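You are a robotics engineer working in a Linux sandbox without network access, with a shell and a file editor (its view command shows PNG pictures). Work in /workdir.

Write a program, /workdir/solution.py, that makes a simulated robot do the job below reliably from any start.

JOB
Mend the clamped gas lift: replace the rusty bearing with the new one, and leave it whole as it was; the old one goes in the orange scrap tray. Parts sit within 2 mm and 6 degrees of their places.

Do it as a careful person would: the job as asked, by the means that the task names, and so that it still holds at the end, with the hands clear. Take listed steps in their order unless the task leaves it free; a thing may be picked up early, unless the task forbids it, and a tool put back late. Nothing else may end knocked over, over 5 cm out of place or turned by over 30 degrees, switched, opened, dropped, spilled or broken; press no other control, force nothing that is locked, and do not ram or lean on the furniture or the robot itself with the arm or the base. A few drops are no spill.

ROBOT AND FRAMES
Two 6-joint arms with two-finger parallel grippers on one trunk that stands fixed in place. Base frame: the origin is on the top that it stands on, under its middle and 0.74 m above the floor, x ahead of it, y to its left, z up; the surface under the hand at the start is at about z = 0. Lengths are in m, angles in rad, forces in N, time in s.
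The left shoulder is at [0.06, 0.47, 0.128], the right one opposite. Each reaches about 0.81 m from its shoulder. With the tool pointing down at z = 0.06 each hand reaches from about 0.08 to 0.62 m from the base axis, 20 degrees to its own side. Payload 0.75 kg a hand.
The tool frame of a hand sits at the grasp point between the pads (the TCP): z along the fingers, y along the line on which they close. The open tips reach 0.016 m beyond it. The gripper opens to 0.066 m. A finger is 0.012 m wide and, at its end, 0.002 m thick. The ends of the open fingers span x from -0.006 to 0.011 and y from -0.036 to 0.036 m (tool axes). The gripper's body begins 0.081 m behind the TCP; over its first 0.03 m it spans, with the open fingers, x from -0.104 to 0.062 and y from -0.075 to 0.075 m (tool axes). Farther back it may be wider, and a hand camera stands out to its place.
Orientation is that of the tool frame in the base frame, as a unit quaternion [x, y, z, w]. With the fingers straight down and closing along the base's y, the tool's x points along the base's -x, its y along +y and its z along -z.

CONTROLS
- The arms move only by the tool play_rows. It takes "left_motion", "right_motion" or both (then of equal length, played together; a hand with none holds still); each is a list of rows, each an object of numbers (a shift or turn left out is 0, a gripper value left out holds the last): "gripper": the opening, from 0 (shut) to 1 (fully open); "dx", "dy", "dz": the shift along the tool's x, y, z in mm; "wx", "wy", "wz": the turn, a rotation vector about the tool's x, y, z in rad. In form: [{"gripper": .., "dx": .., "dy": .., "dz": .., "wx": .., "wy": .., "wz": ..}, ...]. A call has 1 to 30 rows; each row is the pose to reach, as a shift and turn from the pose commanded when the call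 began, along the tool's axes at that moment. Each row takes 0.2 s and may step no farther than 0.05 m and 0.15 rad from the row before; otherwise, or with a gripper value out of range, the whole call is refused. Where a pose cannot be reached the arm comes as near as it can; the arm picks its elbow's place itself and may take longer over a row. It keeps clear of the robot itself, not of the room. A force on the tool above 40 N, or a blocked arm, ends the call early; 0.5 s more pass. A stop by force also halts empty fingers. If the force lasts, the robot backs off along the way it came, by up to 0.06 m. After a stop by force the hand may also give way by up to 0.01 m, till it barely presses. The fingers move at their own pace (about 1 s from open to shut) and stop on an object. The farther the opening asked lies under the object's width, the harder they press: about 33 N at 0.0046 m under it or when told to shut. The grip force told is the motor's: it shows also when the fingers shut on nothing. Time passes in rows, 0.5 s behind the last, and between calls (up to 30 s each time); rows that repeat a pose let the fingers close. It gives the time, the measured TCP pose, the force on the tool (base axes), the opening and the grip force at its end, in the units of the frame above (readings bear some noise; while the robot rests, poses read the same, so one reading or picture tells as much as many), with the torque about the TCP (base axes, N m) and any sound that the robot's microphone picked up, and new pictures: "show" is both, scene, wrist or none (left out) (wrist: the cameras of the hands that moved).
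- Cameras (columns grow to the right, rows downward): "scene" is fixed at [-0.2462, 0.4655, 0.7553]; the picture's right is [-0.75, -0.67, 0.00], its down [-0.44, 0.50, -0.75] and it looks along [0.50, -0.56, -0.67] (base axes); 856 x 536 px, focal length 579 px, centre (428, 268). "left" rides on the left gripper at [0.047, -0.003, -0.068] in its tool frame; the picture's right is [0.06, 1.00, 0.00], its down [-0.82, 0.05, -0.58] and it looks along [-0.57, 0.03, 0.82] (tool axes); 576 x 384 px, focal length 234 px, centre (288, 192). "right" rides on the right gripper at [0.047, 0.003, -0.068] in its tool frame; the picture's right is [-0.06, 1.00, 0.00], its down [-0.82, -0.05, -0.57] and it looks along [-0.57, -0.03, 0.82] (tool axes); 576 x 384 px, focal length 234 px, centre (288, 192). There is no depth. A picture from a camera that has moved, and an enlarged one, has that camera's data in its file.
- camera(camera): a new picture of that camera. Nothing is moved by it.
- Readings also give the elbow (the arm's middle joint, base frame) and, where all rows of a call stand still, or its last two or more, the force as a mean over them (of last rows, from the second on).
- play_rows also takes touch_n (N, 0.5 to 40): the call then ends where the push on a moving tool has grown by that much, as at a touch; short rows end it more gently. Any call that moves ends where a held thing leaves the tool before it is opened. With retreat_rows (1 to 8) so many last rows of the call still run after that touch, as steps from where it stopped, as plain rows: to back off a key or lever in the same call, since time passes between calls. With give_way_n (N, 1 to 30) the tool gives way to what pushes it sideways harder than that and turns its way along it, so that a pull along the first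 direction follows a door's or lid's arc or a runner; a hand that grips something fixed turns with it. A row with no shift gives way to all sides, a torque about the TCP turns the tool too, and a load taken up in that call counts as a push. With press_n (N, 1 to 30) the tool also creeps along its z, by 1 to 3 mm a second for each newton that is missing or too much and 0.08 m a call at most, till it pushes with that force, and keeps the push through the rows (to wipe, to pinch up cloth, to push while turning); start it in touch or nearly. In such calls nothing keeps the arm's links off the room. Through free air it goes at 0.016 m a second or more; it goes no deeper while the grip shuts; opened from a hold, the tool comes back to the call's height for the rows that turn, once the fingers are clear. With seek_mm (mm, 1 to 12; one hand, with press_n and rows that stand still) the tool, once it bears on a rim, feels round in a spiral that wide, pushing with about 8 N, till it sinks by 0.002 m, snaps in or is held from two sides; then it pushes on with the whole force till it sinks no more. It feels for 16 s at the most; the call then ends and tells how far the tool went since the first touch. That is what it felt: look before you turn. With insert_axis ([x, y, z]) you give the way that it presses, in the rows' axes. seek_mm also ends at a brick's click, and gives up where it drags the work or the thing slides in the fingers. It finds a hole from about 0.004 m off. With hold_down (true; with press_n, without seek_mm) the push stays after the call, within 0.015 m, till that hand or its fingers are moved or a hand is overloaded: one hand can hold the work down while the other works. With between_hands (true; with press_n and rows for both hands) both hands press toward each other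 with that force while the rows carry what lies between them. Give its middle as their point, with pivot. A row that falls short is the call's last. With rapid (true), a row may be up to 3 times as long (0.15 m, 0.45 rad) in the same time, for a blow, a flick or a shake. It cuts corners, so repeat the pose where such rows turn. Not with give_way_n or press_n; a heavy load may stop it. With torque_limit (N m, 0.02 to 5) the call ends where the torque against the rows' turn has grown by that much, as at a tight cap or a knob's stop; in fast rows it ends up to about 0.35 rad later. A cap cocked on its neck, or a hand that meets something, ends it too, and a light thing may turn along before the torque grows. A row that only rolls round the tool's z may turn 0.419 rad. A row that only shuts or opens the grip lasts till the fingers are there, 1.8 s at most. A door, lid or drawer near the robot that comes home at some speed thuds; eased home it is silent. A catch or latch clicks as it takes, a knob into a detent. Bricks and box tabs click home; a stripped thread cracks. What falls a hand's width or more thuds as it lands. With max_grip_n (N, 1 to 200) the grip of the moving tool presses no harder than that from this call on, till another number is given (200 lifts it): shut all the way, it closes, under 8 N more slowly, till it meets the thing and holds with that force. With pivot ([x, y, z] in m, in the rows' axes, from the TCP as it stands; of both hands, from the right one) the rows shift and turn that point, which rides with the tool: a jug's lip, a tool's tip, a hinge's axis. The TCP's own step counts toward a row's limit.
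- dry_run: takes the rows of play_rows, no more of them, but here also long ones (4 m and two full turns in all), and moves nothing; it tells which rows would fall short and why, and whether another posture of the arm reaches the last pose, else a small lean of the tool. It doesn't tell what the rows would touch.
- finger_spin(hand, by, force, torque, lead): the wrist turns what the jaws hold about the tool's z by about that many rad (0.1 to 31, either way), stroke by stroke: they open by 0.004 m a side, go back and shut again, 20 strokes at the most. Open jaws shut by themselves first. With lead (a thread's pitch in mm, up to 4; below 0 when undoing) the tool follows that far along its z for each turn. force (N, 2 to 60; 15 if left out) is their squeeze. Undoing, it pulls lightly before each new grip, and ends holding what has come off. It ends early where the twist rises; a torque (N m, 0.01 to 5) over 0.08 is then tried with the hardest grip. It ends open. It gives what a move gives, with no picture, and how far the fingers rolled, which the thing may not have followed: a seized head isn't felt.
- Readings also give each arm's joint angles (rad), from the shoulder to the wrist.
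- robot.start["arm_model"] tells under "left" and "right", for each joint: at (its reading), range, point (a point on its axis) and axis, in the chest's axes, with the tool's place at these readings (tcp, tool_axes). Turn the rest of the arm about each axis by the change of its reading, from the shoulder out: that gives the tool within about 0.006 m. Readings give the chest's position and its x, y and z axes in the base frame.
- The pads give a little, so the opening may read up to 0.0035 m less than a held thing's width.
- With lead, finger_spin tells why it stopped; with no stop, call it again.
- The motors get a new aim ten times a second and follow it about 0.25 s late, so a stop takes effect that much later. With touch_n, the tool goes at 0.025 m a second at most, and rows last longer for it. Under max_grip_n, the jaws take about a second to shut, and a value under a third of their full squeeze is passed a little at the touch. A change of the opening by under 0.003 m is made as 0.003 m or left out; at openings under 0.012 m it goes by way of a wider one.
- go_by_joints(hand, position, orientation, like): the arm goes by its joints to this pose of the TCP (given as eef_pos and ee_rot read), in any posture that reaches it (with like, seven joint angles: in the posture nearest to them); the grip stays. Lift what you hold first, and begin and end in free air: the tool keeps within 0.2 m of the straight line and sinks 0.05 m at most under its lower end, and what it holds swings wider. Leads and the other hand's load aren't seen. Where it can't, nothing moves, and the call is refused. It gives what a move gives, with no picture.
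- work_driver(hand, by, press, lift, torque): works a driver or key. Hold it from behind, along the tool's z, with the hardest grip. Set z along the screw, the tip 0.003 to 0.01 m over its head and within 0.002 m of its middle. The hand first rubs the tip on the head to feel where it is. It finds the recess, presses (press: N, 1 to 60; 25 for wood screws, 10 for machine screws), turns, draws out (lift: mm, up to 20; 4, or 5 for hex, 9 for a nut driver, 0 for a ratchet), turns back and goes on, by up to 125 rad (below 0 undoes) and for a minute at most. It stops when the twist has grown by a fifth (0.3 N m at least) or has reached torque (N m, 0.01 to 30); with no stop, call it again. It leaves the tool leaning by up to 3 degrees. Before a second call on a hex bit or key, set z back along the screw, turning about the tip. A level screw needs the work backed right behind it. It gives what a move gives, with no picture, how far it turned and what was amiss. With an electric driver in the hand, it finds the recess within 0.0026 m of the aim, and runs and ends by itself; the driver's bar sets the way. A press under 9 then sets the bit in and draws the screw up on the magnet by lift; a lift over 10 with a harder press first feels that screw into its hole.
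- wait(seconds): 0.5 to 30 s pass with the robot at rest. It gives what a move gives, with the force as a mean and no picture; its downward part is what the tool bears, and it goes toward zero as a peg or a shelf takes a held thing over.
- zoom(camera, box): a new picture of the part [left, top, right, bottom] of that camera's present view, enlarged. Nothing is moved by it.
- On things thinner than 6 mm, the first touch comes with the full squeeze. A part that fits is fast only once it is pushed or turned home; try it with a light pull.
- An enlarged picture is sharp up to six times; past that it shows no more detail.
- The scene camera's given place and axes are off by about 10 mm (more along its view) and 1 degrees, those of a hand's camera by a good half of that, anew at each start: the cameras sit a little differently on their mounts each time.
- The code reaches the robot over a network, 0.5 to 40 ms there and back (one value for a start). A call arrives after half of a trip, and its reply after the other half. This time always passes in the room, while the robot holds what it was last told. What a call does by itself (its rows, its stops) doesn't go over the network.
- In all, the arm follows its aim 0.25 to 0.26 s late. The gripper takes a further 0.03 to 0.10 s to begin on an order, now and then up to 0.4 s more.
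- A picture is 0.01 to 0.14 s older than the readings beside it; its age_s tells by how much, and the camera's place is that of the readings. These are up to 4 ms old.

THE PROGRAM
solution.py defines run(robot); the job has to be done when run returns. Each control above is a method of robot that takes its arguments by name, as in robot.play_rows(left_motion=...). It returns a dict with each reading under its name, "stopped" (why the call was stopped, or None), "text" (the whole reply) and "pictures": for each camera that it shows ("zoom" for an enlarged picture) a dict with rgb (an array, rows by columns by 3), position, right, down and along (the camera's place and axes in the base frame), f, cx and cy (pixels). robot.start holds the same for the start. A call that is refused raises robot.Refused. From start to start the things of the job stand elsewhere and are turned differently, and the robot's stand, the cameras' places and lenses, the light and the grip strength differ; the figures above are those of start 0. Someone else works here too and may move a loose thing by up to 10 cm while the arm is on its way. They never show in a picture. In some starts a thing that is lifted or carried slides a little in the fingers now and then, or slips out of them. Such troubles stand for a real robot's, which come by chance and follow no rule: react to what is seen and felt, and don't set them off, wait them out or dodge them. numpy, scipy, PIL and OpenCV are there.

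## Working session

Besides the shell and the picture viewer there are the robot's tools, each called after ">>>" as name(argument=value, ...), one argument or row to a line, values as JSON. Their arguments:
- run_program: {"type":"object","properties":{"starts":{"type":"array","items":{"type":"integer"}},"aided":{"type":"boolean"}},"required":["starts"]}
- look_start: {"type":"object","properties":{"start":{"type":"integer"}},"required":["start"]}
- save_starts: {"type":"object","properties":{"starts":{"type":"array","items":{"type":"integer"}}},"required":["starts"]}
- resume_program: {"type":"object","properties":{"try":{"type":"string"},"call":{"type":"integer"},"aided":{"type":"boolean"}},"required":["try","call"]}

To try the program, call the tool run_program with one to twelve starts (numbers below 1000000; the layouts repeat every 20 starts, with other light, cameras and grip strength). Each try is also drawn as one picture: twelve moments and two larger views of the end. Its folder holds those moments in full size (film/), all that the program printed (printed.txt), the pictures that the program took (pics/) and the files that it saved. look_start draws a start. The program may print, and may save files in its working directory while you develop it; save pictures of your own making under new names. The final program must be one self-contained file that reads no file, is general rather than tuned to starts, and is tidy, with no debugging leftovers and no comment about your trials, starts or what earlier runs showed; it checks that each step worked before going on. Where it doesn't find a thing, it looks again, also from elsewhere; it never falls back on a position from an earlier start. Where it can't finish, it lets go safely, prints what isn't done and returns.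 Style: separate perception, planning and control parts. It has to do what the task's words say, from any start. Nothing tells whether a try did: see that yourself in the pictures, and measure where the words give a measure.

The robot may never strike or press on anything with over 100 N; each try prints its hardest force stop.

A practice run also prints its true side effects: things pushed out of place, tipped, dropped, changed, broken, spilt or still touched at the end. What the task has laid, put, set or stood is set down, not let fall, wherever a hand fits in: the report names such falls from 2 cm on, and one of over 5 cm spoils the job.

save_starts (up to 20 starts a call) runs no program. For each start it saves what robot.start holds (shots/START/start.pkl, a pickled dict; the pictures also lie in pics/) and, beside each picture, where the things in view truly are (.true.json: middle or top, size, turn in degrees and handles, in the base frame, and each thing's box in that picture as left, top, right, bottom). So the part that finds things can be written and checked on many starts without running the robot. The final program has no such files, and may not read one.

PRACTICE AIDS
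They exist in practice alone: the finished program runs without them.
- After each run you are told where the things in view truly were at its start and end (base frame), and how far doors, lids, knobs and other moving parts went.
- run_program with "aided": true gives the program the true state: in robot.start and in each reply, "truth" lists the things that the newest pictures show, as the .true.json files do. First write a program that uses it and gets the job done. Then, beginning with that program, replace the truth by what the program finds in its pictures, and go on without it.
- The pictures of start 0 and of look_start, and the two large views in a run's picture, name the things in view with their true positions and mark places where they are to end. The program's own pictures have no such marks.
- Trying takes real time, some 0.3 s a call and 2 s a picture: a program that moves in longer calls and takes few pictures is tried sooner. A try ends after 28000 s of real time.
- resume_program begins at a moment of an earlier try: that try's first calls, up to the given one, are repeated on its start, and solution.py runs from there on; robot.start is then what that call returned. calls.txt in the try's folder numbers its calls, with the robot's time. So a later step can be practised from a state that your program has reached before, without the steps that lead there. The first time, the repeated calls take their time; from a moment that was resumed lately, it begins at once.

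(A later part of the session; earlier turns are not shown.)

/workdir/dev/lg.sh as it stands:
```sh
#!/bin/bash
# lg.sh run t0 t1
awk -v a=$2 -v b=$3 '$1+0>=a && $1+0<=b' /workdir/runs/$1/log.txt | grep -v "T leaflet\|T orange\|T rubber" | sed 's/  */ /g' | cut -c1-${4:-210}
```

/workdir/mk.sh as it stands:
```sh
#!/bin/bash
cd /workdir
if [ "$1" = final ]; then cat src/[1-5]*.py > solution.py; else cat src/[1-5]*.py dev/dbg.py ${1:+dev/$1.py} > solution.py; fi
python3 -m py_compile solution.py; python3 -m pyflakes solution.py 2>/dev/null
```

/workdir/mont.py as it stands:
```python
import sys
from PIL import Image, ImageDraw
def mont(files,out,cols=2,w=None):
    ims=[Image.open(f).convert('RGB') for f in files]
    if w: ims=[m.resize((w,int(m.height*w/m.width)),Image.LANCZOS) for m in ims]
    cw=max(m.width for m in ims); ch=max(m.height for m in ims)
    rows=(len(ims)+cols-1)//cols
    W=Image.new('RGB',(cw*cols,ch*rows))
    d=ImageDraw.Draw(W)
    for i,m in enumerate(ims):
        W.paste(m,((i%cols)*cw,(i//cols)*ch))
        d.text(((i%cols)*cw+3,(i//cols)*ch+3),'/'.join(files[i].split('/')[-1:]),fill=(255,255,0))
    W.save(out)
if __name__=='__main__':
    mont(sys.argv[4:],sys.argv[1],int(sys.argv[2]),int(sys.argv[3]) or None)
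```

>>> run_program(
  starts=[420,423,432,433,434,435],
  aided=true,
)

```text
start 420: the program ran to its end; ended at 836 s after 542 calls; force stops 0; side effects: none; picture: runs/049_start420/film.png
truly, at the start (base frame, m): new bearing middle [0.23, -0.131, 0.01], turned -106.0 degrees; outer tube middle [0.25, 0.05, 0.133], turned -90.0 degrees; brass washer middle [0.25, 0.05, 0.196], turned -90.0 degrees; retaining cap middle [0.25, 0.05, 0.207], turned -90.0 degrees; orange scrap tray top [0.119, 0.151, 0.004], turned -100.0 degrees; leaflet middle [0.475, -0.024, 0.133], turned -74.0 degrees; orange scrap tray middle [0.119, 0.151, 0.014], turned -100.0 degrees
truly, at the end (base frame, m): outer tube middle [0.25, 0.05, 0.133], turned -90.0 degrees; brass washer middle [0.25, 0.05, 0.196], turned -114.0 degrees; retaining cap middle [0.25, 0.05, 0.207], turned -91.0 degrees; rusty bearing middle [0.117, 0.147, 0.008], turned -115.0 degrees; orange scrap tray top [0.119, 0.149, 0.004], turned -100.0 degrees
161 SLIDE 0.027
465 Trying to put on the thrust washer: it has slipped out of the fingers
627 SLIDE 0.009
836 The lift is mended, and the rusty bearing lies in the tray.
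836 END cpu 50

start 423: the program ran to its end; ended at 1417 s after 945 calls; force stops 0; side effects: none; picture: runs/049_start423/film.png
truly, at the start (base frame, m): new bearing middle [0.287, -0.206, 0.015], turned -99.0 degrees; outer tube middle [0.3, 0.0, 0.133], turned -90.0 degrees; brass washer middle [0.3, 0.0, 0.196], turned -90.0 degrees; retaining cap middle [0.3, 0.0, 0.207], turned -90.0 degrees; orange scrap tray top [0.316, 0.17, 0.004], turned -65.0 degrees; orange scrap tray middle [0.316, 0.17, 0.014], turned -65.0 degrees
truly, at the end (base frame, m): outer tube middle [0.3, 0.0, 0.133], turned -154.0 degrees; brass washer middle [0.3, 0.0, 0.196], turned -132.0 degrees; retaining cap middle [0.3, 0.0, 0.207], turned -95.0 degrees; rusty bearing middle [0.32, 0.169, 0.008], turned -64.0 degrees; orange scrap tray top [0.318, 0.168, 0.004], turned -65.0 degrees; orange scrap tray middle [0.318, 0.168, 0.014], turned -65.0 degrees
167 SLIDE 0.043
188 Trying to take off the outer tube: it has slipped out of the fingers
218 SLIDE 0.018
236 Trying to take off the outer tube: it has slipped out of the fingers
255 SLIDE 0.036
268 Trying to take off the outer tube: the fingers missed it
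280 SLIDE 0.009
298 Trying to take off the outer tube: it has slipped out of the fingers
320 SLIDE 0.043
330 Trying to take off the outer tube: the fingers missed it
344 SLIDE 0.009
414 SLIDE 0.027
500 SLIDE 0.009
569 SLIDE 0.036
643 Trying to take off the cushion ring: the washer clings to it
922 Trying to put on the new bearing: it has slipped out of the fingers
1182 SLIDE 0.036
1261 Trying to put on the brass washer: it isn't where it should be
1417 The lift is mended, and the rusty bearing lies in the tray.
1417 END cpu 117

start 432: the program ran to its end; ended at 869 s after 576 calls; force stops 0; side effects: none; picture: runs/049_start432/film.png
truly, at the start (base frame, m): new bearing middle [0.256, -0.184, 0.01], turned -95.0 degrees; outer tube middle [0.3, 0.0, 0.133], turned -90.0 degrees; brass washer middle [0.3, 0.0, 0.196], turned -90.0 degrees; retaining cap middle [0.3, 0.0, 0.207], turned -90.0 degrees; orange scrap tray top [0.215, 0.164, 0.004], turned -57.0 degrees; orange scrap tray middle [0.215, 0.164, 0.014], turned -57.0 degrees
truly, at the end (base frame, m): outer tube middle [0.3, 0.0, 0.133], turned -99.0 degrees; brass washer middle [0.3, 0.0, 0.196], turned -76.0 degrees; retaining cap middle [0.3, 0.0, 0.207], turned -100.0 degrees; rusty bearing middle [0.218, 0.161, 0.008], turned -82.0 degrees; orange scrap tray top [0.216, 0.162, 0.004], turned -57.0 degrees; orange scrap tray middle [0.216, 0.162, 0.014], turned -57.0 degrees
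164 SLIDE 0.036
246 Trying to take off the cushion ring: the washer clings to it
506 Trying to put on the thrust washer: it has slipped out of the fingers
572 Trying to put on the thrust washer: it has slipped out of the fingers
653 SLIDE 0.036
869 The lift is mended, and the rusty bearing lies in the tray.
869 END cpu 43

start 433: the program ran to its end; ended at 797 s after 516 calls; force stops 0; side effects: none; picture: runs/049_start433/film.png
truly, at the start (base frame, m): new bearing middle [0.283, -0.2, 0.01], turned -83.0 degrees; outer tube middle [0.3, 0.0, 0.133], turned -90.0 degrees; brass washer middle [0.3, 0.0, 0.196], turned -90.0 degrees; retaining cap middle [0.3, 0.0, 0.207], turned -90.0 degrees; orange scrap tray top [0.29, 0.212, 0.004], turned -113.0 degrees; orange scrap tray middle [0.29, 0.212, 0.014], turned -113.0 degrees
truly, at the end (base frame, m): outer tube middle [0.301, 0.0, 0.133], turned -101.0 degrees; brass washer middle [0.3, 0.0, 0.196], turned -95.0 degrees; retaining cap middle [0.3, 0.0, 0.207], turned -98.0 degrees; rusty bearing middle [0.294, 0.197, 0.008], turned -79.0 degrees; orange scrap tray top [0.293, 0.21, 0.004], turned -113.0 degrees; orange scrap tray middle [0.293, 0.21, 0.014], turned -113.0 degrees; leaflet middle [0.529, 0.119, 0.133], turned -87.0 degrees
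159 SLIDE 0.036
590 SLIDE 0.018
797 The lift is mended, and the rusty bearing lies in the tray.
797 END cpu 40

start 434: the program ran to its end; ended at 980 s after 657 calls; force stops 0; side effects: none; picture: runs/049_start434/film.png
truly, at the start (base frame, m): new bearing middle [0.189, -0.174, 0.01], turned -79.0 degrees; outer tube middle [0.2, 0.0, 0.133], turned -90.0 degrees; brass washer middle [0.2, 0.0, 0.196], turned -90.0 degrees; retaining cap middle [0.2, 0.0, 0.207], turned -90.0 degrees; orange scrap tray top [0.226, 0.132, 0.004], turned -103.0 degrees
truly, at the end (base frame, m): outer tube middle [0.2, 0.0, 0.133], turned -134.0 degrees; brass washer middle [0.2, 0.0, 0.196], turned -106.0 degrees; retaining cap middle [0.2, 0.0, 0.207], turned -84.0 degrees; rusty bearing middle [0.226, 0.128, 0.008], turned -82.0 degrees; orange scrap tray top [0.227, 0.13, 0.004], turned -103.0 degrees; orange scrap tray middle [0.227, 0.13, 0.014], turned -103.0 degrees
162 SLIDE 0.018
610 SLIDE 0.043
644 Trying to put on the outer tube: it doesn't go over the cylinder
647 Trying to put on the outer tube: it has slipped out of the fingers
707 SLIDE 0.009
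775 SLIDE 0.027
980 The lift is mended, and the rusty bearing lies in the tray.
980 END cpu 88

start 435: the program ran to its end; ended at 953 s after 646 calls; force stops 0; side effects: none; picture: runs/049_start435/film.png
truly, at the start (base frame, m): new bearing middle [0.255, -0.26, 0.022], turned -90.0 degrees; outer tube middle [0.3, -0.1, 0.133], turned -90.0 degrees; brass washer middle [0.3, -0.1, 0.196], turned -90.0 degrees; retaining cap middle [0.3, -0.1, 0.207], turned -90.0 degrees; orange scrap tray top [0.213, 0.058, 0.004], turned -79.0 degrees; leaflet middle [0.523, -0.142, 0.133], turned -108.0 degrees
truly, at the end (base frame, m): outer tube middle [0.301, -0.099, 0.133], turned -90.0 degrees; brass washer middle [0.3, -0.1, 0.196], turned -85.0 degrees; retaining cap middle [0.3, -0.1, 0.207], turned -85.0 degrees; rusty bearing middle [0.22, 0.055, 0.008], turned -85.0 degrees; orange scrap tray top [0.215, 0.054, 0.004], turned -79.0 degrees; leaflet middle [0.523, -0.142, 0.133], turned -108.0 degrees
164 SLIDE 0.027
249 Trying to take off the cushion ring: the washer clings to it
282 Trying to take off the cushion ring: the washer clings to it
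313 Trying to take off the cushion ring: the washer clings to it
685 SLIDE 0.043
719 Trying to put on the outer tube: it doesn't go over the cylinder
754 SLIDE 0.009
953 The lift is mended, and the rusty bearing lies in the tray.
953 END cpu 40
```

```bash
cd /workdir; dev/lg.sh 049_start435 690 722 230 | grep -v "pic \|T new\|T thrust\|T cush\|seated" | tail -22; echo; dev/lg.sh 049_start435 222 350 150 | grep  "T thrust\|T cush\|grip\|washer_under\|PRINT" | awk '{k=$3$4} k!=p{print} {p=k}' | head -70 | cut -c1-90
```

```text
 699.7 #487 pick_up -> 
 699.7 #487 THREAD right
 706.4 #488 T outer tube [0.283, -0.123, 0.281] tilt 3
 707.5 #489 T outer tube [0.298, -0.102, 0.28] tilt 3
 707.5 #490 find_part outer tube [ 305.2 -112.7 377.6] 0.009 0.005 -> None
 707.5 #491 find_part outer tube [ 305.4 -113.1 368.6] 0.009 0.005 -> None
 707.5 #492 find_part outer tube [ 305.4 -113.1 359.6] 0.009 0.005 -> None
 707.5 #493 T outer tube [0.298, -0.102, 0.281] tilt 3
 707.5 #493 find_part outer tube [ 305.4 -113.1 350.7] 0.009 0.005 -> None
 707.5 #494 find_part outer tube [ 305.4 -113.1 341.7] 0.009 0.005 -> <[ 305.4 -113.1 334.2] tilt 0.0 sh 0.97>
 707.5 #494 check_grip right -> [ 2.2 -0. -3.9]
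 709.7 #495 T outer tube [0.299, -0.099, 0.275] tilt 3
 710.9 #496 T outer tube [0.3, -0.101, 0.273] tilt 3
 712.0 #497 T outer tube [0.297, -0.101, 0.273] tilt 3
 712.0 #497 settle 3 [[-0.6 0.5 -5.2] [-1.5 -1.8 0.6 F-5] [-2.1 -0.6 2.4 F-6] [-0.1 -0.8 2.5 F-5]] bias [-0.2 -0.7 2.9]
 714.2 #498 T outer tube [0.299, -0.101, 0.259] tilt 3
 716.3 #499 T outer tube [0.297, -0.102, 0.252] tilt 2
 718.9 #500 T outer tube [0.297, -0.102, 0.251] tilt 2
 718.9 #500 sink False [[-1.4 -0.5 -1.1 F2] [1.2 0.6 -8.8 F-1] [2.4 0.2 -22.7 F14]] off [-2.4 -0.2 93.2] at [ 302.4 -112.8 299.7] F [0.4, 0.4, 13.9]
 718.9 #500 PRINT Trying to put on the outer tube: it doesn't go over the cylinder
 718.9 #500 RECOVER outer tube
 718.9 #500 LAY_ASIDE right

 224.5 #155 T thrust washer [0.3, -0.1, 0.171] tilt 1
 238.8 #165 T cushion ring [0.3, -0.1, 0.187] tilt 2
 238.8 #165 grip 22.9 6.0 at [ 303. -113.2 178.5]
 241.0 #166 T thrust washer [0.3, -0.1, 0.199] tilt 2
 241.0 #166 T cushion ring [0.3, -0.1, 0.205] tilt 2
 241.0 #167 T thrust washer [0.3, -0.1, 0.171] tilt 2
 241.0 #167 check_grip right -> [ 4.6 -0.3 -3.8]
 241.0 #168 shows_washer_under -> True
 243.1 #169 T thrust washer [0.3, -0.1, 0.192] tilt 2
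 243.1 #169 T cushion ring [0.3, -0.1, 0.198] tilt 2
 245.1 #170 T thrust washer [0.3, -0.1, 0.184] tilt 2
 245.1 #170 T cushion ring [0.3, -0.1, 0.19] tilt 2
 246.4 #171 T thrust washer [0.3, -0.1, 0.171] tilt 2
 246.4 #171 T cushion ring [0.3, -0.1, 0.187] tilt 2
 248.7 #173 PRINT Trying to take off the cushion ring: the washer clings to it
 272.7 #192 T thrust washer [0.3, -0.1, 0.181] tilt 0
 272.7 #192 T cushion ring [0.3, -0.1, 0.187] tilt 0
 272.7 #192 grip 22.7 5.5 at [ 303.9 -113.1 180. ]
 274.7 #193 T thrust washer [0.3, -0.1, 0.198] tilt 0
 274.7 #193 T cushion ring [0.3, -0.1, 0.204] tilt 0
 274.7 #194 check_grip right -> [ 2.9 -0.3 -2.8]
 274.7 #195 shows_washer_under -> True
 276.9 #196 T thrust washer [0.3, -0.1, 0.181] tilt 2
 276.9 #196 T cushion ring [0.3, -0.1, 0.197] tilt 0
 280.1 #198 T thrust washer [0.3, -0.1, 0.181] tilt 1
 280.1 #198 T cushion ring [0.3, -0.1, 0.187] tilt 1
 282.4 #200 PRINT Trying to take off the cushion ring: the washer clings to it
 303.1 #216 grip 22.5 6.5 at [ 303.6 -113.2 180.1]
 305.1 #217 T thrust washer [0.3, -0.1, 0.199] tilt 1
 305.1 #217 T cushion ring [0.3, -0.1, 0.205] tilt 0
 305.1 #218 T thrust washer [0.3, -0.1, 0.171] tilt 1
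 305.1 #218 check_grip right -> [ 3.1 0. -3.5]
 305.1 #219 shows_washer_under -> True
 307.2 #220 T thrust washer [0.3, -0.1, 0.191] tilt 7
 307.2 #220 T cushion ring [0.3, -0.1, 0.198] tilt 1
 309.5 #221 T thrust washer [0.3, -0.1, 0.171] tilt 2
 309.5 #221 T cushion ring [0.3, -0.101, 0.189] tilt 1
 311.0 #222 T thrust washer [0.3, -0.1, 0.182] tilt 6
 311.0 #222 T cushion ring [0.3, -0.1, 0.189] tilt 0
 312.2 #223 T thrust washer [0.3, -0.1, 0.171] tilt 2
 312.2 #223 T cushion ring [0.3, -0.1, 0.187] tilt 2
 313.3 #224 PRINT Trying to take off the cushion ring: the washer clings to it
 334.5 #241 T thrust washer [0.3, -0.1, 0.181] tilt 1
 334.5 #241 T cushion ring [0.3, -0.1, 0.187] tilt 1
 334.5 #241 grip 22.7 4.0 at [ 303.7 -112.9 179.6]
 336.4 #242 T cushion ring [0.3, -0.1, 0.206] tilt 1
 336.4 #243 check_grip right -> [ 3. -0.2 -2.7]
 336.4 #244 T thrust washer [0.3, -0.1, 0.171] tilt 1
 336.4 #244 shows_washer_under -> False
 338.6 #245 T cushion ring [0.3, -0.1, 0.223] tilt 1
 338.6 #246 check_grip right -> [ 2.7 -0.1 -2.3]
 338.6 #247 T cushion ring [0.301, -0.1, 0.223] tilt 1
```

```bash
cd /workdir; grep -c "clings" runs/*/printed.txt | grep -v ":0" | sed 's/printed.txt//; s/runs.//' | tr '\n' ' '; echo; grep -l "shows_washer_under" runs/*/log.txt | wc -l; grep -h "clings" runs/*/printed.txt | sed 's/^[0-9]* //' | sort | uniq -c
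```

```text
034_start17/:1 035_start67/:1 035_start72/:1 038_start107/:1 038_start111/:1 039_start215/:1 039_start217/:1 049_start423/:1 049_start432/:1 049_start435/:3 
77
     12 Trying to take off the cushion ring: the washer clings to it
```

```bash
cd /workdir; cat runs/039_start216/printed.txt | cut -c1-120; wc -l runs/039_start216/calls.txt; ls runs/039_start216/pics | wc -l; cat dev/pics.py
```

```text
Trying to take off the thrust washer: it has slipped out of the fingers
Trying to put the rusty bearing into the tray: it isn't where it should be
Trying to put the rusty bearing into the tray: it isn't where it should be
Trying to put the rusty bearing into the tray: the fingers missed it
Trying to put the rusty bearing into the tray: it isn't on the table
The lift is mended, and the rusty bearing lies in the tray.
1823 runs/039_start216/calls.txt
2412
import glob,json,sys
run,a,b=sys.argv[1],int(sys.argv[2]),int(sys.argv[3]); last=None; out=[]
fs=sorted(glob.glob(f'/workdir/runs/{run}/pics/*.json'),key=lambda f:int(f.split('/')[-1].split('_')[0]))
for f in fs:
    n=f.split('/')[-1][:-5]; k=int(n.split('_')[0])
    if a<=k<=b and 'true' not in n:
        p=[round(x*1e3) for x in json.load(open(f))['position']]
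        if last is None or max(abs(x-y) for x,y in zip(p,last))>4: out.append(f'{k}{n.split("_")[1][0]}{p}'.replace(' ',''))
        last=p
print(' '.join(out), len(fs))
```

```bash
cd /workdir; ./mk.sh; echo ok
```

```text
ok
```

>>> run_program(
  starts=[216,218,436,437,438,439,440,441,442,443,444,445],
  aided=true,
)

```text
start 216: the program ran to its end; ended at 808 s after 535 calls; force stops 0; side effects: none; picture: runs/050_start216/film.png
truly, at the start (base frame, m): new bearing middle [0.27, -0.227, 0.01], turned -72.0 degrees; outer tube middle [0.3, -0.05, 0.133], turned -90.0 degrees; brass washer middle [0.3, -0.05, 0.196], turned -90.0 degrees; retaining cap middle [0.3, -0.05, 0.207], turned -90.0 degrees; orange scrap tray top [0.224, 0.063, 0.004], turned -115.0 degrees
truly, at the end (base frame, m): outer tube middle [0.3, -0.049, 0.133], turned -97.0 degrees; brass washer middle [0.3, -0.05, 0.196], turned -96.0 degrees; retaining cap middle [0.3, -0.05, 0.207], turned -98.0 degrees; rusty bearing middle [0.225, 0.058, 0.008], turned -92.0 degrees; orange scrap tray top [0.225, 0.06, 0.004], turned -115.0 degrees
808 The lift is mended, and the rusty bearing lies in the tray.
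808 END cpu 36

start 218: the program ran to its end; ended at 819 s after 532 calls; force stops 0; side effects: none; picture: runs/050_start218/film.png
truly, at the start (base frame, m): new bearing middle [0.255, -0.181, 0.01], turned -82.0 degrees; outer tube middle [0.3, 0.0, 0.133], turned -90.0 degrees; brass washer middle [0.3, 0.0, 0.196], turned -90.0 degrees; retaining cap middle [0.3, 0.0, 0.207], turned -90.0 degrees; orange scrap tray top [0.176, 0.133, 0.004], turned -81.0 degrees; leaflet middle [0.517, 0.013, 0.133], turned -107.0 degrees
truly, at the end (base frame, m): outer tube middle [0.3, 0.001, 0.133], turned -100.0 degrees; brass washer middle [0.3, 0.0, 0.196], turned -77.0 degrees; retaining cap middle [0.3, 0.0, 0.207], turned -97.0 degrees; rusty bearing middle [0.177, 0.126, 0.008], turned -109.0 degrees; orange scrap tray top [0.177, 0.129, 0.004], turned -81.0 degrees
819 The lift is mended, and the rusty bearing lies in the tray.
819 END cpu 36

start 436: the program ran to its end; ended at 789 s after 541 calls; force stops 0; side effects: none; picture: runs/050_start436/film.png
truly, at the start (base frame, m): new bearing middle [0.27, -0.227, 0.01], turned -72.0 degrees; outer tube middle [0.3, -0.05, 0.133], turned -90.0 degrees; brass washer middle [0.3, -0.05, 0.196], turned -90.0 degrees; retaining cap middle [0.3, -0.05, 0.207], turned -90.0 degrees; orange scrap tray top [0.224, 0.063, 0.004], turned -115.0 degrees
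truly, at the end (base frame, m): rubber bumper middle [0.3, -0.05, 0.135], turned -90.0 degrees; thrust washer middle [0.3, -0.05, 0.171], turned -90.0 degrees; new bearing middle [0.3, -0.05, 0.176], turned -99.0 degrees; thrust washer middle [0.3, -0.05, 0.181], turned -76.0 degrees; cushion ring middle [0.308, -0.051, 0.195], turned -98.0 degrees; outer tube middle [0.547, -0.405, 0.061], turned -149.0 degrees; brass washer middle [0.379, -0.423, 0.002], turned -128.0 degrees; retaining cap middle [0.418, -0.453, 0.008], turned -151.0 degrees; rusty bearing middle [0.224, 0.057, 0.008], turned -92.0 degrees; orange scrap tray top [0.224, 0.06, 0.004], turned -115.0 degrees
252 Trying to take off the cushion ring: the washer clings to it
281 Trying to take off the cushion ring: the washer clings to it
600 Trying to put on the cushion ring: it has slipped out of the fingers
623 Trying to put on the cushion ring: the fingers missed it
651 Trying to put on the cushion ring: the fingers missed it
680 Trying to put on the cushion ring: the fingers missed it
706 Trying to put on the cushion ring: the fingers missed it
732 Trying to put on the cushion ring: the fingers missed it
758 Trying to put on the cushion ring: the fingers missed it
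784 Trying to put on the cushion ring: the fingers missed it
789 Stopped: 8 attempts have failed. Not done: put on the cushion ring, put on the outer tube, put on the brass washer, put on the retaining cap, withdraw the hands.
789 END cpu 28

start 437: the program ran to its end; ended at 930 s after 591 calls; force stops 0; side effects: none; picture: runs/050_start437/film.png
truly, at the start (base frame, m): new bearing middle [0.283, -0.203, 0.01], turned -98.0 degrees; outer tube middle [0.3, 0.0, 0.133], turned -90.0 degrees; brass washer middle [0.3, 0.0, 0.196], turned -90.0 degrees; retaining cap middle [0.3, 0.0, 0.207], turned -90.0 degrees; orange scrap tray top [0.164, 0.195, 0.004], turned -86.0 degrees; leaflet middle [0.451, 0.111, 0.133], turned -92.0 degrees; orange scrap tray middle [0.164, 0.195, 0.014], turned -86.0 degrees
truly, at the end (base frame, m): outer tube middle [0.3, 0.001, 0.133], turned -96.0 degrees; brass washer middle [0.3, 0.0, 0.196], turned -89.0 degrees; retaining cap middle [0.3, 0.0, 0.207], turned -97.0 degrees; rusty bearing middle [0.167, 0.191, 0.008], turned -88.0 degrees; orange scrap tray top [0.166, 0.191, 0.004], turned -86.0 degrees; leaflet middle [0.451, 0.111, 0.133], turned -92.0 degrees; orange scrap tray middle [0.166, 0.191, 0.014], turned -86.0 degrees
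422 Trying to put on the new bearing: it isn't where it should be
930 The lift is mended, and the rusty bearing lies in the tray.
930 END cpu 43

start 438: the program ran to its end; ended at 842 s after 539 calls; force stops 0; side effects: none; picture: runs/050_start438/film.png
truly, at the start (base frame, m): new bearing middle [0.255, -0.181, 0.01], turned -82.0 degrees; outer tube middle [0.3, 0.0, 0.133], turned -90.0 degrees; brass washer middle [0.3, 0.0, 0.196], turned -90.0 degrees; retaining cap middle [0.3, 0.0, 0.207], turned -90.0 degrees; orange scrap tray top [0.176, 0.133, 0.004], turned -81.0 degrees; leaflet middle [0.517, 0.013, 0.133], turned -107.0 degrees
truly, at the end (base frame, m): outer tube middle [0.3, -0.001, 0.133], turned -99.0 degrees; brass washer middle [0.3, 0.0, 0.196], turned -91.0 degrees; retaining cap middle [0.3, 0.0, 0.207], turned -98.0 degrees; rusty bearing middle [0.176, 0.124, 0.008], turned -91.0 degrees; orange scrap tray top [0.177, 0.129, 0.004], turned -81.0 degrees
258 Trying to take off the cushion ring: it has slipped out of the fingers
842 The lift is mended, and the rusty bearing lies in the tray.
842 END cpu 39

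start 439: the program ran to its end; ended at 873 s after 553 calls; force stops 0; side effects: none; picture: runs/050_start439/film.png
truly, at the start (base frame, m): new bearing middle [0.285, -0.207, 0.01], turned -99.0 degrees; outer tube middle [0.3, 0.0, 0.133], turned -90.0 degrees; brass washer middle [0.3, 0.0, 0.196], turned -90.0 degrees; retaining cap middle [0.3, 0.0, 0.207], turned -90.0 degrees; orange scrap tray top [0.302, 0.194, 0.004], turned -64.0 degrees; orange scrap tray middle [0.302, 0.194, 0.014], turned -64.0 degrees; leaflet middle [0.576, 0.034, 0.133], turned -96.0 degrees
truly, at the end (base frame, m): outer tube middle [0.3, 0.001, 0.133], turned -97.0 degrees; brass washer middle [0.3, 0.0, 0.196], turned -80.0 degrees; retaining cap middle [0.3, 0.0, 0.207], turned -99.0 degrees; rusty bearing middle [0.303, 0.189, 0.008], turned -70.0 degrees; orange scrap tray top [0.303, 0.192, 0.004], turned -64.0 degrees; orange scrap tray middle [0.303, 0.192, 0.014], turned -64.0 degrees
251 Trying to take off the cushion ring: it has slipped out of the fingers
780 Trying to put on the brass washer: it has slipped out of the fingers
873 The lift is mended, and the rusty bearing lies in the tray.
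873 END cpu 36

start 440: the program ran to its end; ended at 963 s after 645 calls; force stops 0; side effects: none; picture: runs/050_start440/film.png
truly, at the start (base frame, m): new bearing middle [0.23, -0.131, 0.01], turned -106.0 degrees; outer tube middle [0.25, 0.05, 0.133], turned -90.0 degrees; brass washer middle [0.25, 0.05, 0.196], turned -90.0 degrees; retaining cap middle [0.25, 0.05, 0.207], turned -90.0 degrees; orange scrap tray top [0.119, 0.151, 0.004], turned -100.0 degrees; leaflet middle [0.475, -0.024, 0.133], turned -74.0 degrees; orange scrap tray middle [0.119, 0.151, 0.014], turned -100.0 degrees
truly, at the end (base frame, m): outer tube middle [0.25, 0.05, 0.133], turned -89.0 degrees; brass washer middle [0.25, 0.05, 0.196], turned -108.0 degrees; retaining cap middle [0.25, 0.05, 0.207], turned -90.0 degrees; rusty bearing middle [0.116, 0.145, 0.008], turned -107.0 degrees; orange scrap tray top [0.119, 0.147, 0.004], turned -100.0 degrees
176 Trying to take off the outer tube: it found no way there; nothing moved
963 The lift is mended, and the rusty bearing lies in the tray.
963 END cpu 41

start 441: the program ran to its end; ended at 812 s after 516 calls; force stops 0; side effects: none; picture: runs/050_start441/film.png
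truly, at the start (base frame, m): new bearing middle [0.284, -0.262, 0.01], turned -87.0 degrees; outer tube middle [0.3, -0.1, 0.133], turned -90.0 degrees; brass washer middle [0.3, -0.1, 0.196], turned -90.0 degrees; retaining cap middle [0.3, -0.1, 0.207], turned -90.0 degrees; orange scrap tray top [0.225, 0.099, 0.004], turned -59.0 degrees; leaflet middle [0.552, -0.043, 0.133], turned -72.0 degrees
truly, at the end (base frame, m): outer tube middle [0.301, -0.1, 0.133], turned -103.0 degrees; brass washer middle [0.3, -0.1, 0.196], turned -80.0 degrees; retaining cap middle [0.3, -0.1, 0.207], turned -114.0 degrees; rusty bearing middle [0.226, 0.093, 0.008], turned -85.0 degrees; orange scrap tray top [0.227, 0.096, 0.004], turned -59.0 degrees
812 The lift is mended, and the rusty bearing lies in the tray.
812 END cpu 35

start 442: the program ran to its end; ended at 789 s after 517 calls; force stops 0; side effects: none; picture: runs/050_start442/film.png
truly, at the start (base frame, m): new bearing middle [0.205, -0.21, 0.022], turned -90.0 degrees; outer tube middle [0.25, -0.05, 0.133], turned -90.0 degrees; brass washer middle [0.25, -0.05, 0.196], turned -90.0 degrees; retaining cap middle [0.25, -0.05, 0.207], turned -90.0 degrees; orange scrap tray top [0.203, 0.181, 0.004], turned -62.0 degrees; leaflet middle [0.477, -0.002, 0.133], turned -98.0 degrees
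truly, at the end (base frame, m): outer tube middle [0.25, -0.05, 0.133], turned -97.0 degrees; brass washer middle [0.25, -0.05, 0.196], turned -93.0 degrees; retaining cap middle [0.25, -0.05, 0.207], turned -96.0 degrees; rusty bearing middle [0.2, 0.173, 0.008], turned -90.0 degrees; orange scrap tray top [0.203, 0.178, 0.004], turned -62.0 degrees; orange scrap tray middle [0.203, 0.178, 0.014], turned -62.0 degrees
789 The lift is mended, and the rusty bearing lies in the tray.
789 END cpu 36

start 443: the program ran to its end; ended at 969 s after 609 calls; force stops 0; side effects: none; picture: runs/050_start443/film.png
truly, at the start (base frame, m): new bearing middle [0.287, -0.206, 0.015], turned -99.0 degrees; outer tube middle [0.3, 0.0, 0.133], turned -90.0 degrees; brass washer middle [0.3, 0.0, 0.196], turned -90.0 degrees; retaining cap middle [0.3, 0.0, 0.207], turned -90.0 degrees; orange scrap tray top [0.316, 0.17, 0.004], turned -65.0 degrees; orange scrap tray middle [0.316, 0.17, 0.014], turned -65.0 degrees
truly, at the end (base frame, m): outer tube middle [0.3, 0.001, 0.133], turned -94.0 degrees; brass washer middle [0.3, 0.0, 0.196], turned -116.0 degrees; retaining cap middle [0.3, 0.0, 0.207], turned -94.0 degrees; rusty bearing middle [0.321, 0.168, 0.008], turned -89.0 degrees; orange scrap tray top [0.316, 0.167, 0.004], turned -65.0 degrees; orange scrap tray middle [0.316, 0.167, 0.014], turned -65.0 degrees
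256 Trying to take off the cushion ring: the washer clings to it
473 Trying to put on the new bearing: the fingers missed it
615 Trying to put on the thrust washer: it has slipped out of the fingers
969 The lift is mended, and the rusty bearing lies in the tray.
969 END cpu 61

start 444: the program ran to its end; ended at 413 s after 268 calls; force stops 0; side effects: none; picture: runs/050_start444/film.png
truly, at the start (base frame, m): new bearing middle [0.255, -0.21, 0.022], turned -90.0 degrees; outer tube middle [0.3, -0.05, 0.133], turned -90.0 degrees; brass washer middle [0.3, -0.05, 0.196], turned -90.0 degrees; retaining cap middle [0.3, -0.05, 0.207], turned -90.0 degrees; orange scrap tray top [0.184, 0.046, 0.004], turned -64.0 degrees; orange scrap tray middle [0.184, 0.046, 0.014], turned -64.0 degrees
truly, at the end (base frame, m): rubber bumper middle [0.3, -0.05, 0.135], turned -90.0 degrees; thrust washer middle [0.3, -0.05, 0.171], turned -87.0 degrees; new bearing middle [0.255, -0.21, 0.022], turned -90.0 degrees; thrust washer middle [0.459, -0.421, 0.002], turned -131.0 degrees; cushion ring middle [0.379, -0.493, 0.004], turned -142.0 degrees; outer tube middle [0.547, -0.409, 0.061], turned -144.0 degrees; brass washer middle [0.389, -0.421, 0.002], turned -143.0 degrees; retaining cap middle [0.419, -0.462, 0.008], turned -173.0 degrees; rusty bearing middle [0.364, 0.407, 0.004], turned -30.0 degrees; orange scrap tray top [0.184, 0.046, 0.004], turned -64.0 degrees
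353 Trying to put the rusty bearing into the tray: it doesn't sit squarely in the fingers
387 Trying to put the rusty bearing into the tray: it isn't where it should be
390 Trying to put the rusty bearing into the tray: it isn't where it should be
393 Trying to put the rusty bearing into the tray: it isn't where it should be
396 Trying to put the rusty bearing into the tray: it isn't where it should be
400 Trying to put the rusty bearing into the tray: it isn't where it should be
403 Trying to put the rusty bearing into the tray: it isn't where it should be
407 Trying to put the rusty bearing into the tray: it isn't where it should be
413 Stopped: 8 attempts have failed. Not done: put the rusty bearing into the tray, put on the new bearing, put on the thrust washer, put on the cushion ring, put on the outer tube, put on the brass washer, put on the retaining cap, withdraw the hands.
413 END cpu 12

start 445: the program ran to its end; ended at 817 s after 534 calls; force stops 0; side effects: none; picture: runs/050_start445/film.png
truly, at the start (base frame, m): new bearing middle [0.29, -0.227, 0.01], turned -79.0 degrees; outer tube middle [0.3, -0.05, 0.133], turned -90.0 degrees; brass washer middle [0.3, -0.05, 0.196], turned -90.0 degrees; retaining cap middle [0.3, -0.05, 0.207], turned -90.0 degrees; orange scrap tray top [0.198, 0.138, 0.004], turned -59.0 degrees; leaflet middle [0.522, -0.037, 0.133], turned -73.0 degrees
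truly, at the end (base frame, m): outer tube middle [0.3, -0.049, 0.133], turned -96.0 degrees; brass washer middle [0.3, -0.05, 0.196], turned -95.0 degrees; retaining cap middle [0.3, -0.05, 0.207], turned -96.0 degrees; rusty bearing middle [0.2, 0.133, 0.008], turned -86.0 degrees; orange scrap tray top [0.199, 0.136, 0.004], turned -59.0 degrees
475 Trying to put on the thrust washer: it has slipped out of the fingers
817 The lift is mended, and the rusty bearing lies in the tray.
817 END cpu 39
```

```bash
cd /workdir; dev/lg.sh 050_start436 570 655 200 | grep -v "pic \|T new\|T thrust\|seated\|settle" | cut -c1-150 | head -70
```

```text
 573.1 #392 find_part cushion ring [ 373.9 -483.4 9. ] 0.030 0.020 -> <[ 373.7 -487. 9.2] tilt 0.0 sh 1.00>
 573.1 #392 HOVER right cushion ring [ 373.7 -487. 9.2] az18/30 0.008
 574.6 #394 find_part cushion ring [ 373.7 -487. 9.2] 0.008 0.008 -> <[ 373.6 -488.3 9. ] tilt 0.0 sh 1.00>
 574.6 #394 hover -> <[ 373.6 -488.3 9. ] tilt 0.0 sh 1.00>
 584.3 #400 sink True [[0.2 0.4 -0.6 F0] [1.8 0.3 0.3 F-2] [0.7 -0.4 -0.2 F-2] [1.2 -0.1 0.5 F-2] [0.5 1.5 0.0 F-0] [0.5 -0.3 0.3 F-0]] off [-0.5 0.3 
 588.8 #403 T cushion ring [0.378, -0.483, 0.004] tilt 0
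 588.8 #403 grip 22.0 5.1 at [ 372.7 -488.6 3.7]
 590.9 #404 T cushion ring [0.378, -0.483, 0.029] tilt 0
 590.9 #404 pick_up -> 
 590.9 #404 THREAD right
 597.5 #405 T cushion ring [0.301, -0.05, 0.247] tilt 0
 597.5 #406 find_part cushion ring [299.4 -51.1 253.7] 0.009 0.005 -> <[299.2 -50.4 253. ] tilt 0.0 sh 0.86>
 597.5 #406 check_grip right -> [ 2.7 -0.1 -3. ]
 599.7 #407 !! play_rows {'stopped': 'stopped in row 4 (right hand): the held thing left the tool; the commanded pose is now the measured one'}
 599.7 #407 T cushion ring [0.303, -0.05, 0.206] tilt 40
 600.4 #408 PRINT Trying to put on the cushion ring: it has slipped out of the fingers
 600.4 #408 RECOVER cushion ring
 602.8 #410 LOOK_ON_ROD right cushion ring
 605.2 #413 find_part cushion ring [297.5 -50.9 205.3] 0.008 0.014 -> <[300.3 -50.8 212.2] tilt 0.0 sh 0.86>
 605.2 #413 MOUNT cushion ring
 605.2 #413 FETCH right cushion ring
 605.2 #413 TAKE_OFF right cushion ring
 606.7 #414 HOVER right cushion ring [297.5 -50.9 212.2] az80/30 0.006
 607.9 #416 find_part cushion ring [297.5 -50.9 212.2] 0.008 0.006 -> <[300.3 -50.9 212. ] tilt 0.0 sh 0.88>
 607.9 #416 hover -> <[300.3 -50.9 212. ] tilt 0.0 sh 0.88>
 616.1 #422 sink True [[0.9 -0.5 2.2 F-2] [0.4 -0.7 2.4 F-2] [-0.6 -0.0 -0.9 F3] [-0.2 0.7 1.2 F1] [0.6 0.2 1.6 F1] [-0.0 0.4 0.5 F-1]] off [ 0. -0.4 
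 621.2 #425 T cushion ring [0.305, -0.051, 0.205] tilt 61
 621.2 #425 grip 10.3 4.4 at [299.8 -51.3 206.6]
 622.3 #426 T cushion ring [0.305, -0.05, 0.204] tilt 64
 623.4 #427 PRINT Trying to put on the cushion ring: the fingers missed it
 623.4 #427 RECOVER cushion ring
 625.4 #429 LOOK_ON_ROD right cushion ring
 628.0 #432 find_part cushion ring [297.5 -50.9 205.3] 0.008 0.014 -> <[298.6 -50.2 207.7] tilt 0.0 sh 0.71>
 628.0 #432 MOUNT cushion ring
 628.0 #432 FETCH right cushion ring
 628.0 #432 TAKE_OFF right cushion ring
 629.6 #433 HOVER right cushion ring [297.5 -50.9 207.7] az80/30 0.006
 630.7 #435 find_part cushion ring [297.5 -50.9 207.7] 0.008 0.006 -> <[298.9 -50.6 207.3] tilt 0.0 sh 0.75>
 630.7 #435 hover -> <[298.9 -50.6 207.3] tilt 0.0 sh 0.75>
 639.1 #441 sink True [[0.5 -0.5 0.4 F-1] [0.2 0.2 -0.1 F1] [-0.3 0.6 1.8 F-2] [-0.0 0.1 1.0 F-0] [0.8 0.4 0.2 F-3] [0.3 -0.3 1.6 F-0]] off [-0.3 0.3 
 648.6 #445 T cushion ring [0.306, -0.051, 0.203] tilt 72
 648.6 #445 grip 12.7 4.5 at [300.7 -51.8 203. ]
 649.7 #446 T cushion ring [0.306, -0.051, 0.203] tilt 74
 650.8 #447 PRINT Trying to put on the cushion ring: the fingers missed it
 650.8 #447 RECOVER cushion ring
 652.8 #449 LOOK_ON_ROD right cushion ring
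```

```bash
cd /workdir; dev/lg.sh 050_start444 328 392 200 | grep -v "T new\|T thrust\|seated\|settle" | cut -c1-150 | head -60; dev/lg.sh 050_start440 165 200 250 | grep -v "pic \|T cush\|T thrust\|T rusty" | head -24
```

```text
 336.8 #215 HOVER left rusty bearing [297.2 -49.8 184.3] az-85/40 0.006
 338.4 #217 pic 48 at [297.9 -49.5 199.8]
 338.4 #217 find_part rusty bearing [297.2 -49.8 184.3] 0.008 0.006 -> <[298.2 -49.3 184.5] tilt 0.0 sh 0.85>
 338.4 #217 hover -> <[298.2 -49.3 184.5] tilt 0.0 sh 0.85>
 345.4 #222 sink True [[-0.7 0.0 2.4 F2] [-0.3 0.5 -0.8 F2] [0.6 -0.9 0.9 F-3] [-0.2 -0.0 0.5 F-2] [-0.1 -0.3 -0.1 F0]] off [0.1 0.3 0.1] at [298.2 -4
 350.3 #226 T rusty bearing [0.3, -0.05, 0.177] tilt 0
 350.3 #226 grip 23.7 33.6 at [298.2 -47.8 179.8]
 353.0 #227 T rusty bearing [0.3, -0.05, 0.205] tilt 0
 353.0 #228 pic 49 at [298.1 -47.4 209. ]
 353.0 #228 find_part rusty bearing [297.7 -48.1 212.7] 0.009 0.005 -> None
 353.0 #228 PRINT Trying to put the rusty bearing into the tray: it doesn't sit squarely in the fingers
 353.0 #228 RECOVER rusty bearing
 353.0 #228 LAY_ASIDE left
 358.7 #230 T rusty bearing [0.355, 0.417, 0.245] tilt 10
 358.7 #230 SET_DOWN left [350. 420. 5.3] az-30/30 az-30/30
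 361.4 #231 T rusty bearing [0.358, 0.411, 0.024] tilt 9
 362.9 #232 T rusty bearing [0.357, 0.411, 0.021] tilt 9
 364.4 #233 T rusty bearing [0.357, 0.41, 0.017] tilt 9
 365.9 #234 T rusty bearing [0.356, 0.409, 0.012] tilt 9
 367.3 #235 T rusty bearing [0.356, 0.409, 0.008] tilt 9
 368.6 #236 T rusty bearing [0.357, 0.409, 0.007] tilt 9
 369.9 #237 T rusty bearing [0.358, 0.408, 0.005] tilt 5
 371.4 #238 T rusty bearing [0.362, 0.408, 0.005] tilt 1
 373.4 #239 T rusty bearing [0.363, 0.407, 0.004] tilt 0
 373.4 #239 sink False [[-0.4 -0.7 -0.6 F0] [-0.2 -0.4 0.3 F0] [0.8 0.8 1.7 F-1] [1.8 0.1 2.4 F-2] [0.5 -0.2 0.6 F1] [0.2 0.1 -0.3 F1] [-3.0 0.5 -2.9 
 375.0 #240 T rusty bearing [0.364, 0.407, 0.004] tilt 0
 377.8 #243 pic 50 at [354.4 420.1 39.6]
 377.8 #243 find_part rusty bearing [354.3 419.7 11.3] 0.010 0.010 -> <[359.7 416.2 8.1] tilt 0.0 sh 1.00>
 377.8 #243 set_down -> <[359.7 416.2 8.1] tilt 0.0 sh 1.00>
 377.8 #243 lay_aside -> <[359.7 416.2 8.1] tilt 0.0 sh 1.00>
 377.8 #243 SCRAP rusty bearing
 377.8 #243 FETCH left rusty bearing
 377.8 #243 TAKE_OFF left rusty bearing
 385.2 #245 HOVER left rusty bearing [297.2 -49.8 184.3] az-85/40 0.006
 386.8 #247 pic 51 at [298.2 -49.5 197.9]
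 386.8 #247 find_part rusty bearing [297.2 -49.8 184.3] 0.008 0.006 -> None
 386.8 #247 PRINT Trying to put the rusty bearing into the tray: it isn't where it should be
 386.8 #247 RECOVER rusty bearing
 386.8 #247 SCRAP rusty bearing
 386.8 #247 FETCH left rusty bearing
 386.8 #247 TAKE_OFF left rusty bearing
 388.4 #248 HOVER left rusty bearing [297.2 -49.8 184.3] az-85/40 0.006
 389.8 #250 pic 52 at [297.3 -48.7 197.1]
 389.8 #250 find_part rusty bearing [297.2 -49.8 184.3] 0.008 0.006 -> None
 389.8 #250 PRINT Trying to put the rusty bearing into the tray: it isn't where it should be
 389.8 #250 RECOVER rusty bearing
 389.8 #250 SCRAP rusty bearing
 389.8 #250 FETCH left rusty bearing
 389.8 #250 TAKE_OFF left rusty bearing
 391.4 #251 HOVER left rusty bearing [297.2 -49.8 184.3] az-85/40 0.006
 167.4 #116 sink True [[1.3 1.1 -0.2 F-3] [0.5 0.0 0.1 F-3] [-0.3 0.8 -0.3 F-4] [0.8 -1.0 -1.1 F-1] [0.7 0.2 -0.8 F-2]] off [-0.7 -0.2 0.8] at [253.8 39.9 141.9] F [-1.1, -1.3, -1.9]
 168.5 #117 settle 1 [[0.7 0.2 -2.8] [-0.4 -0.1 -0.4 F-2]] bias [ 1.4 -0.4 1.6]
 170.5 #118 T outer tube [0.25, 0.05, 0.134] tilt 1
 170.5 #118 grip 48.1 27.8 at [254.7 40.5 139.9]
 175.2 #119 T outer tube [0.251, 0.047, 0.281] tilt 0
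 175.2 #120 find_part outer tube [254.8 38.7 335.1] 0.009 0.005 -> <[255.4 38.8 334.6] tilt 0.0 sh 0.89>
 175.2 #120 check_grip right -> [ 23.5 -0.2 -41.3]
 175.2 #120 LAY_ASIDE right
 176.5 #122 !! play_rows {'right hand out of reach, approached as far as the arm can': 'row 2 (row 2: the arm is stretched; short by 0.003 m and 0.0 rad)'}
 176.5 #122 T outer tube [0.253, 0.047, 0.325] tilt 0
 176.5 #122 PRINT Trying to take off the outer tube: it found no way there; nothing moved
 176.5 #122 RECOVER outer tube
 176.5 #122 LAY_ASIDE right
 176.5 #123 T outer tube [0.253, 0.047, 0.324] tilt 0
 183.2 #124 T outer tube [0.541, -0.41, 0.322] tilt 0
 183.2 #124 SET_DOWN right [ 540. -410. -5.1] az27/30 az27/30
 185.9 #125 T outer tube [0.541, -0.407, 0.118] tilt 0
 185.9 #125 settle 1 [[0.1 0.9 -204.0] [0.7 -2.3 -0.3 F-3]] bias [ 0.2 -1.1 -0.1]
 187.4 #126 T outer tube [0.541, -0.406, 0.113] tilt 0
 188.9 #127 T outer tube [0.542, -0.406, 0.113] tilt 0
 190.9 #128 T outer tube [0.542, -0.408, 0.108] tilt 0
 192.4 #129 T outer tube [0.541, -0.409, 0.104] tilt 0
 193.9 #130 T outer tube [0.541, -0.409, 0.1] tilt 0
 195.4 #131 T outer tube [0.541, -0.408, 0.096] tilt 0
```

```bash
cd /workdir; grep -n "pic " runs/050_start436/log.txt | awk '$2>600 && $2<790 {printf "%s@%s ", $5, $2}'; ls runs/050_start436/ | grep png | tail -22 | tr '\n' ' '; cd runs/050_start436; F=$(ls *look_on_rod*.png | tail -8 | head -4; ls *hover_cushion*.png | tail -7 | head -1; ls ../050_start444/049_*png); cd ../..; python3 mont.py m.png 3 480 $(for f in $F; do echo runs/050_start436/$f; done)
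```

```text
85@605.2 86@607.9 87@628.0 88@630.7 89@655.4 90@658.3 91@684.7 92@687.6 93@710.5 94@713.3 95@736.5 96@739.4 97@762.7 98@765.5 078_thread.png 079_hover_thrust.png 080_locate_cushion.png 081_locate_cushion.png 082_pick_up_cushion.png 083_hover_cushion.png 084_thread.png 085_look_on_rod_cushion.png 086_hover_cushion.png 087_look_on_rod_cushion.png 088_hover_cushion.png 089_look_on_rod_cushion.png 090_hover_cushion.png 091_look_on_rod_cushion.png 092_hover_cushion.png 093_look_on_rod_cushion.png 094_hover_cushion.png 095_look_on_rod_cushion.png 096_hover_cushion.png 097_look_on_rod_cushion.png 098_hover_cushion.png film.png 
```

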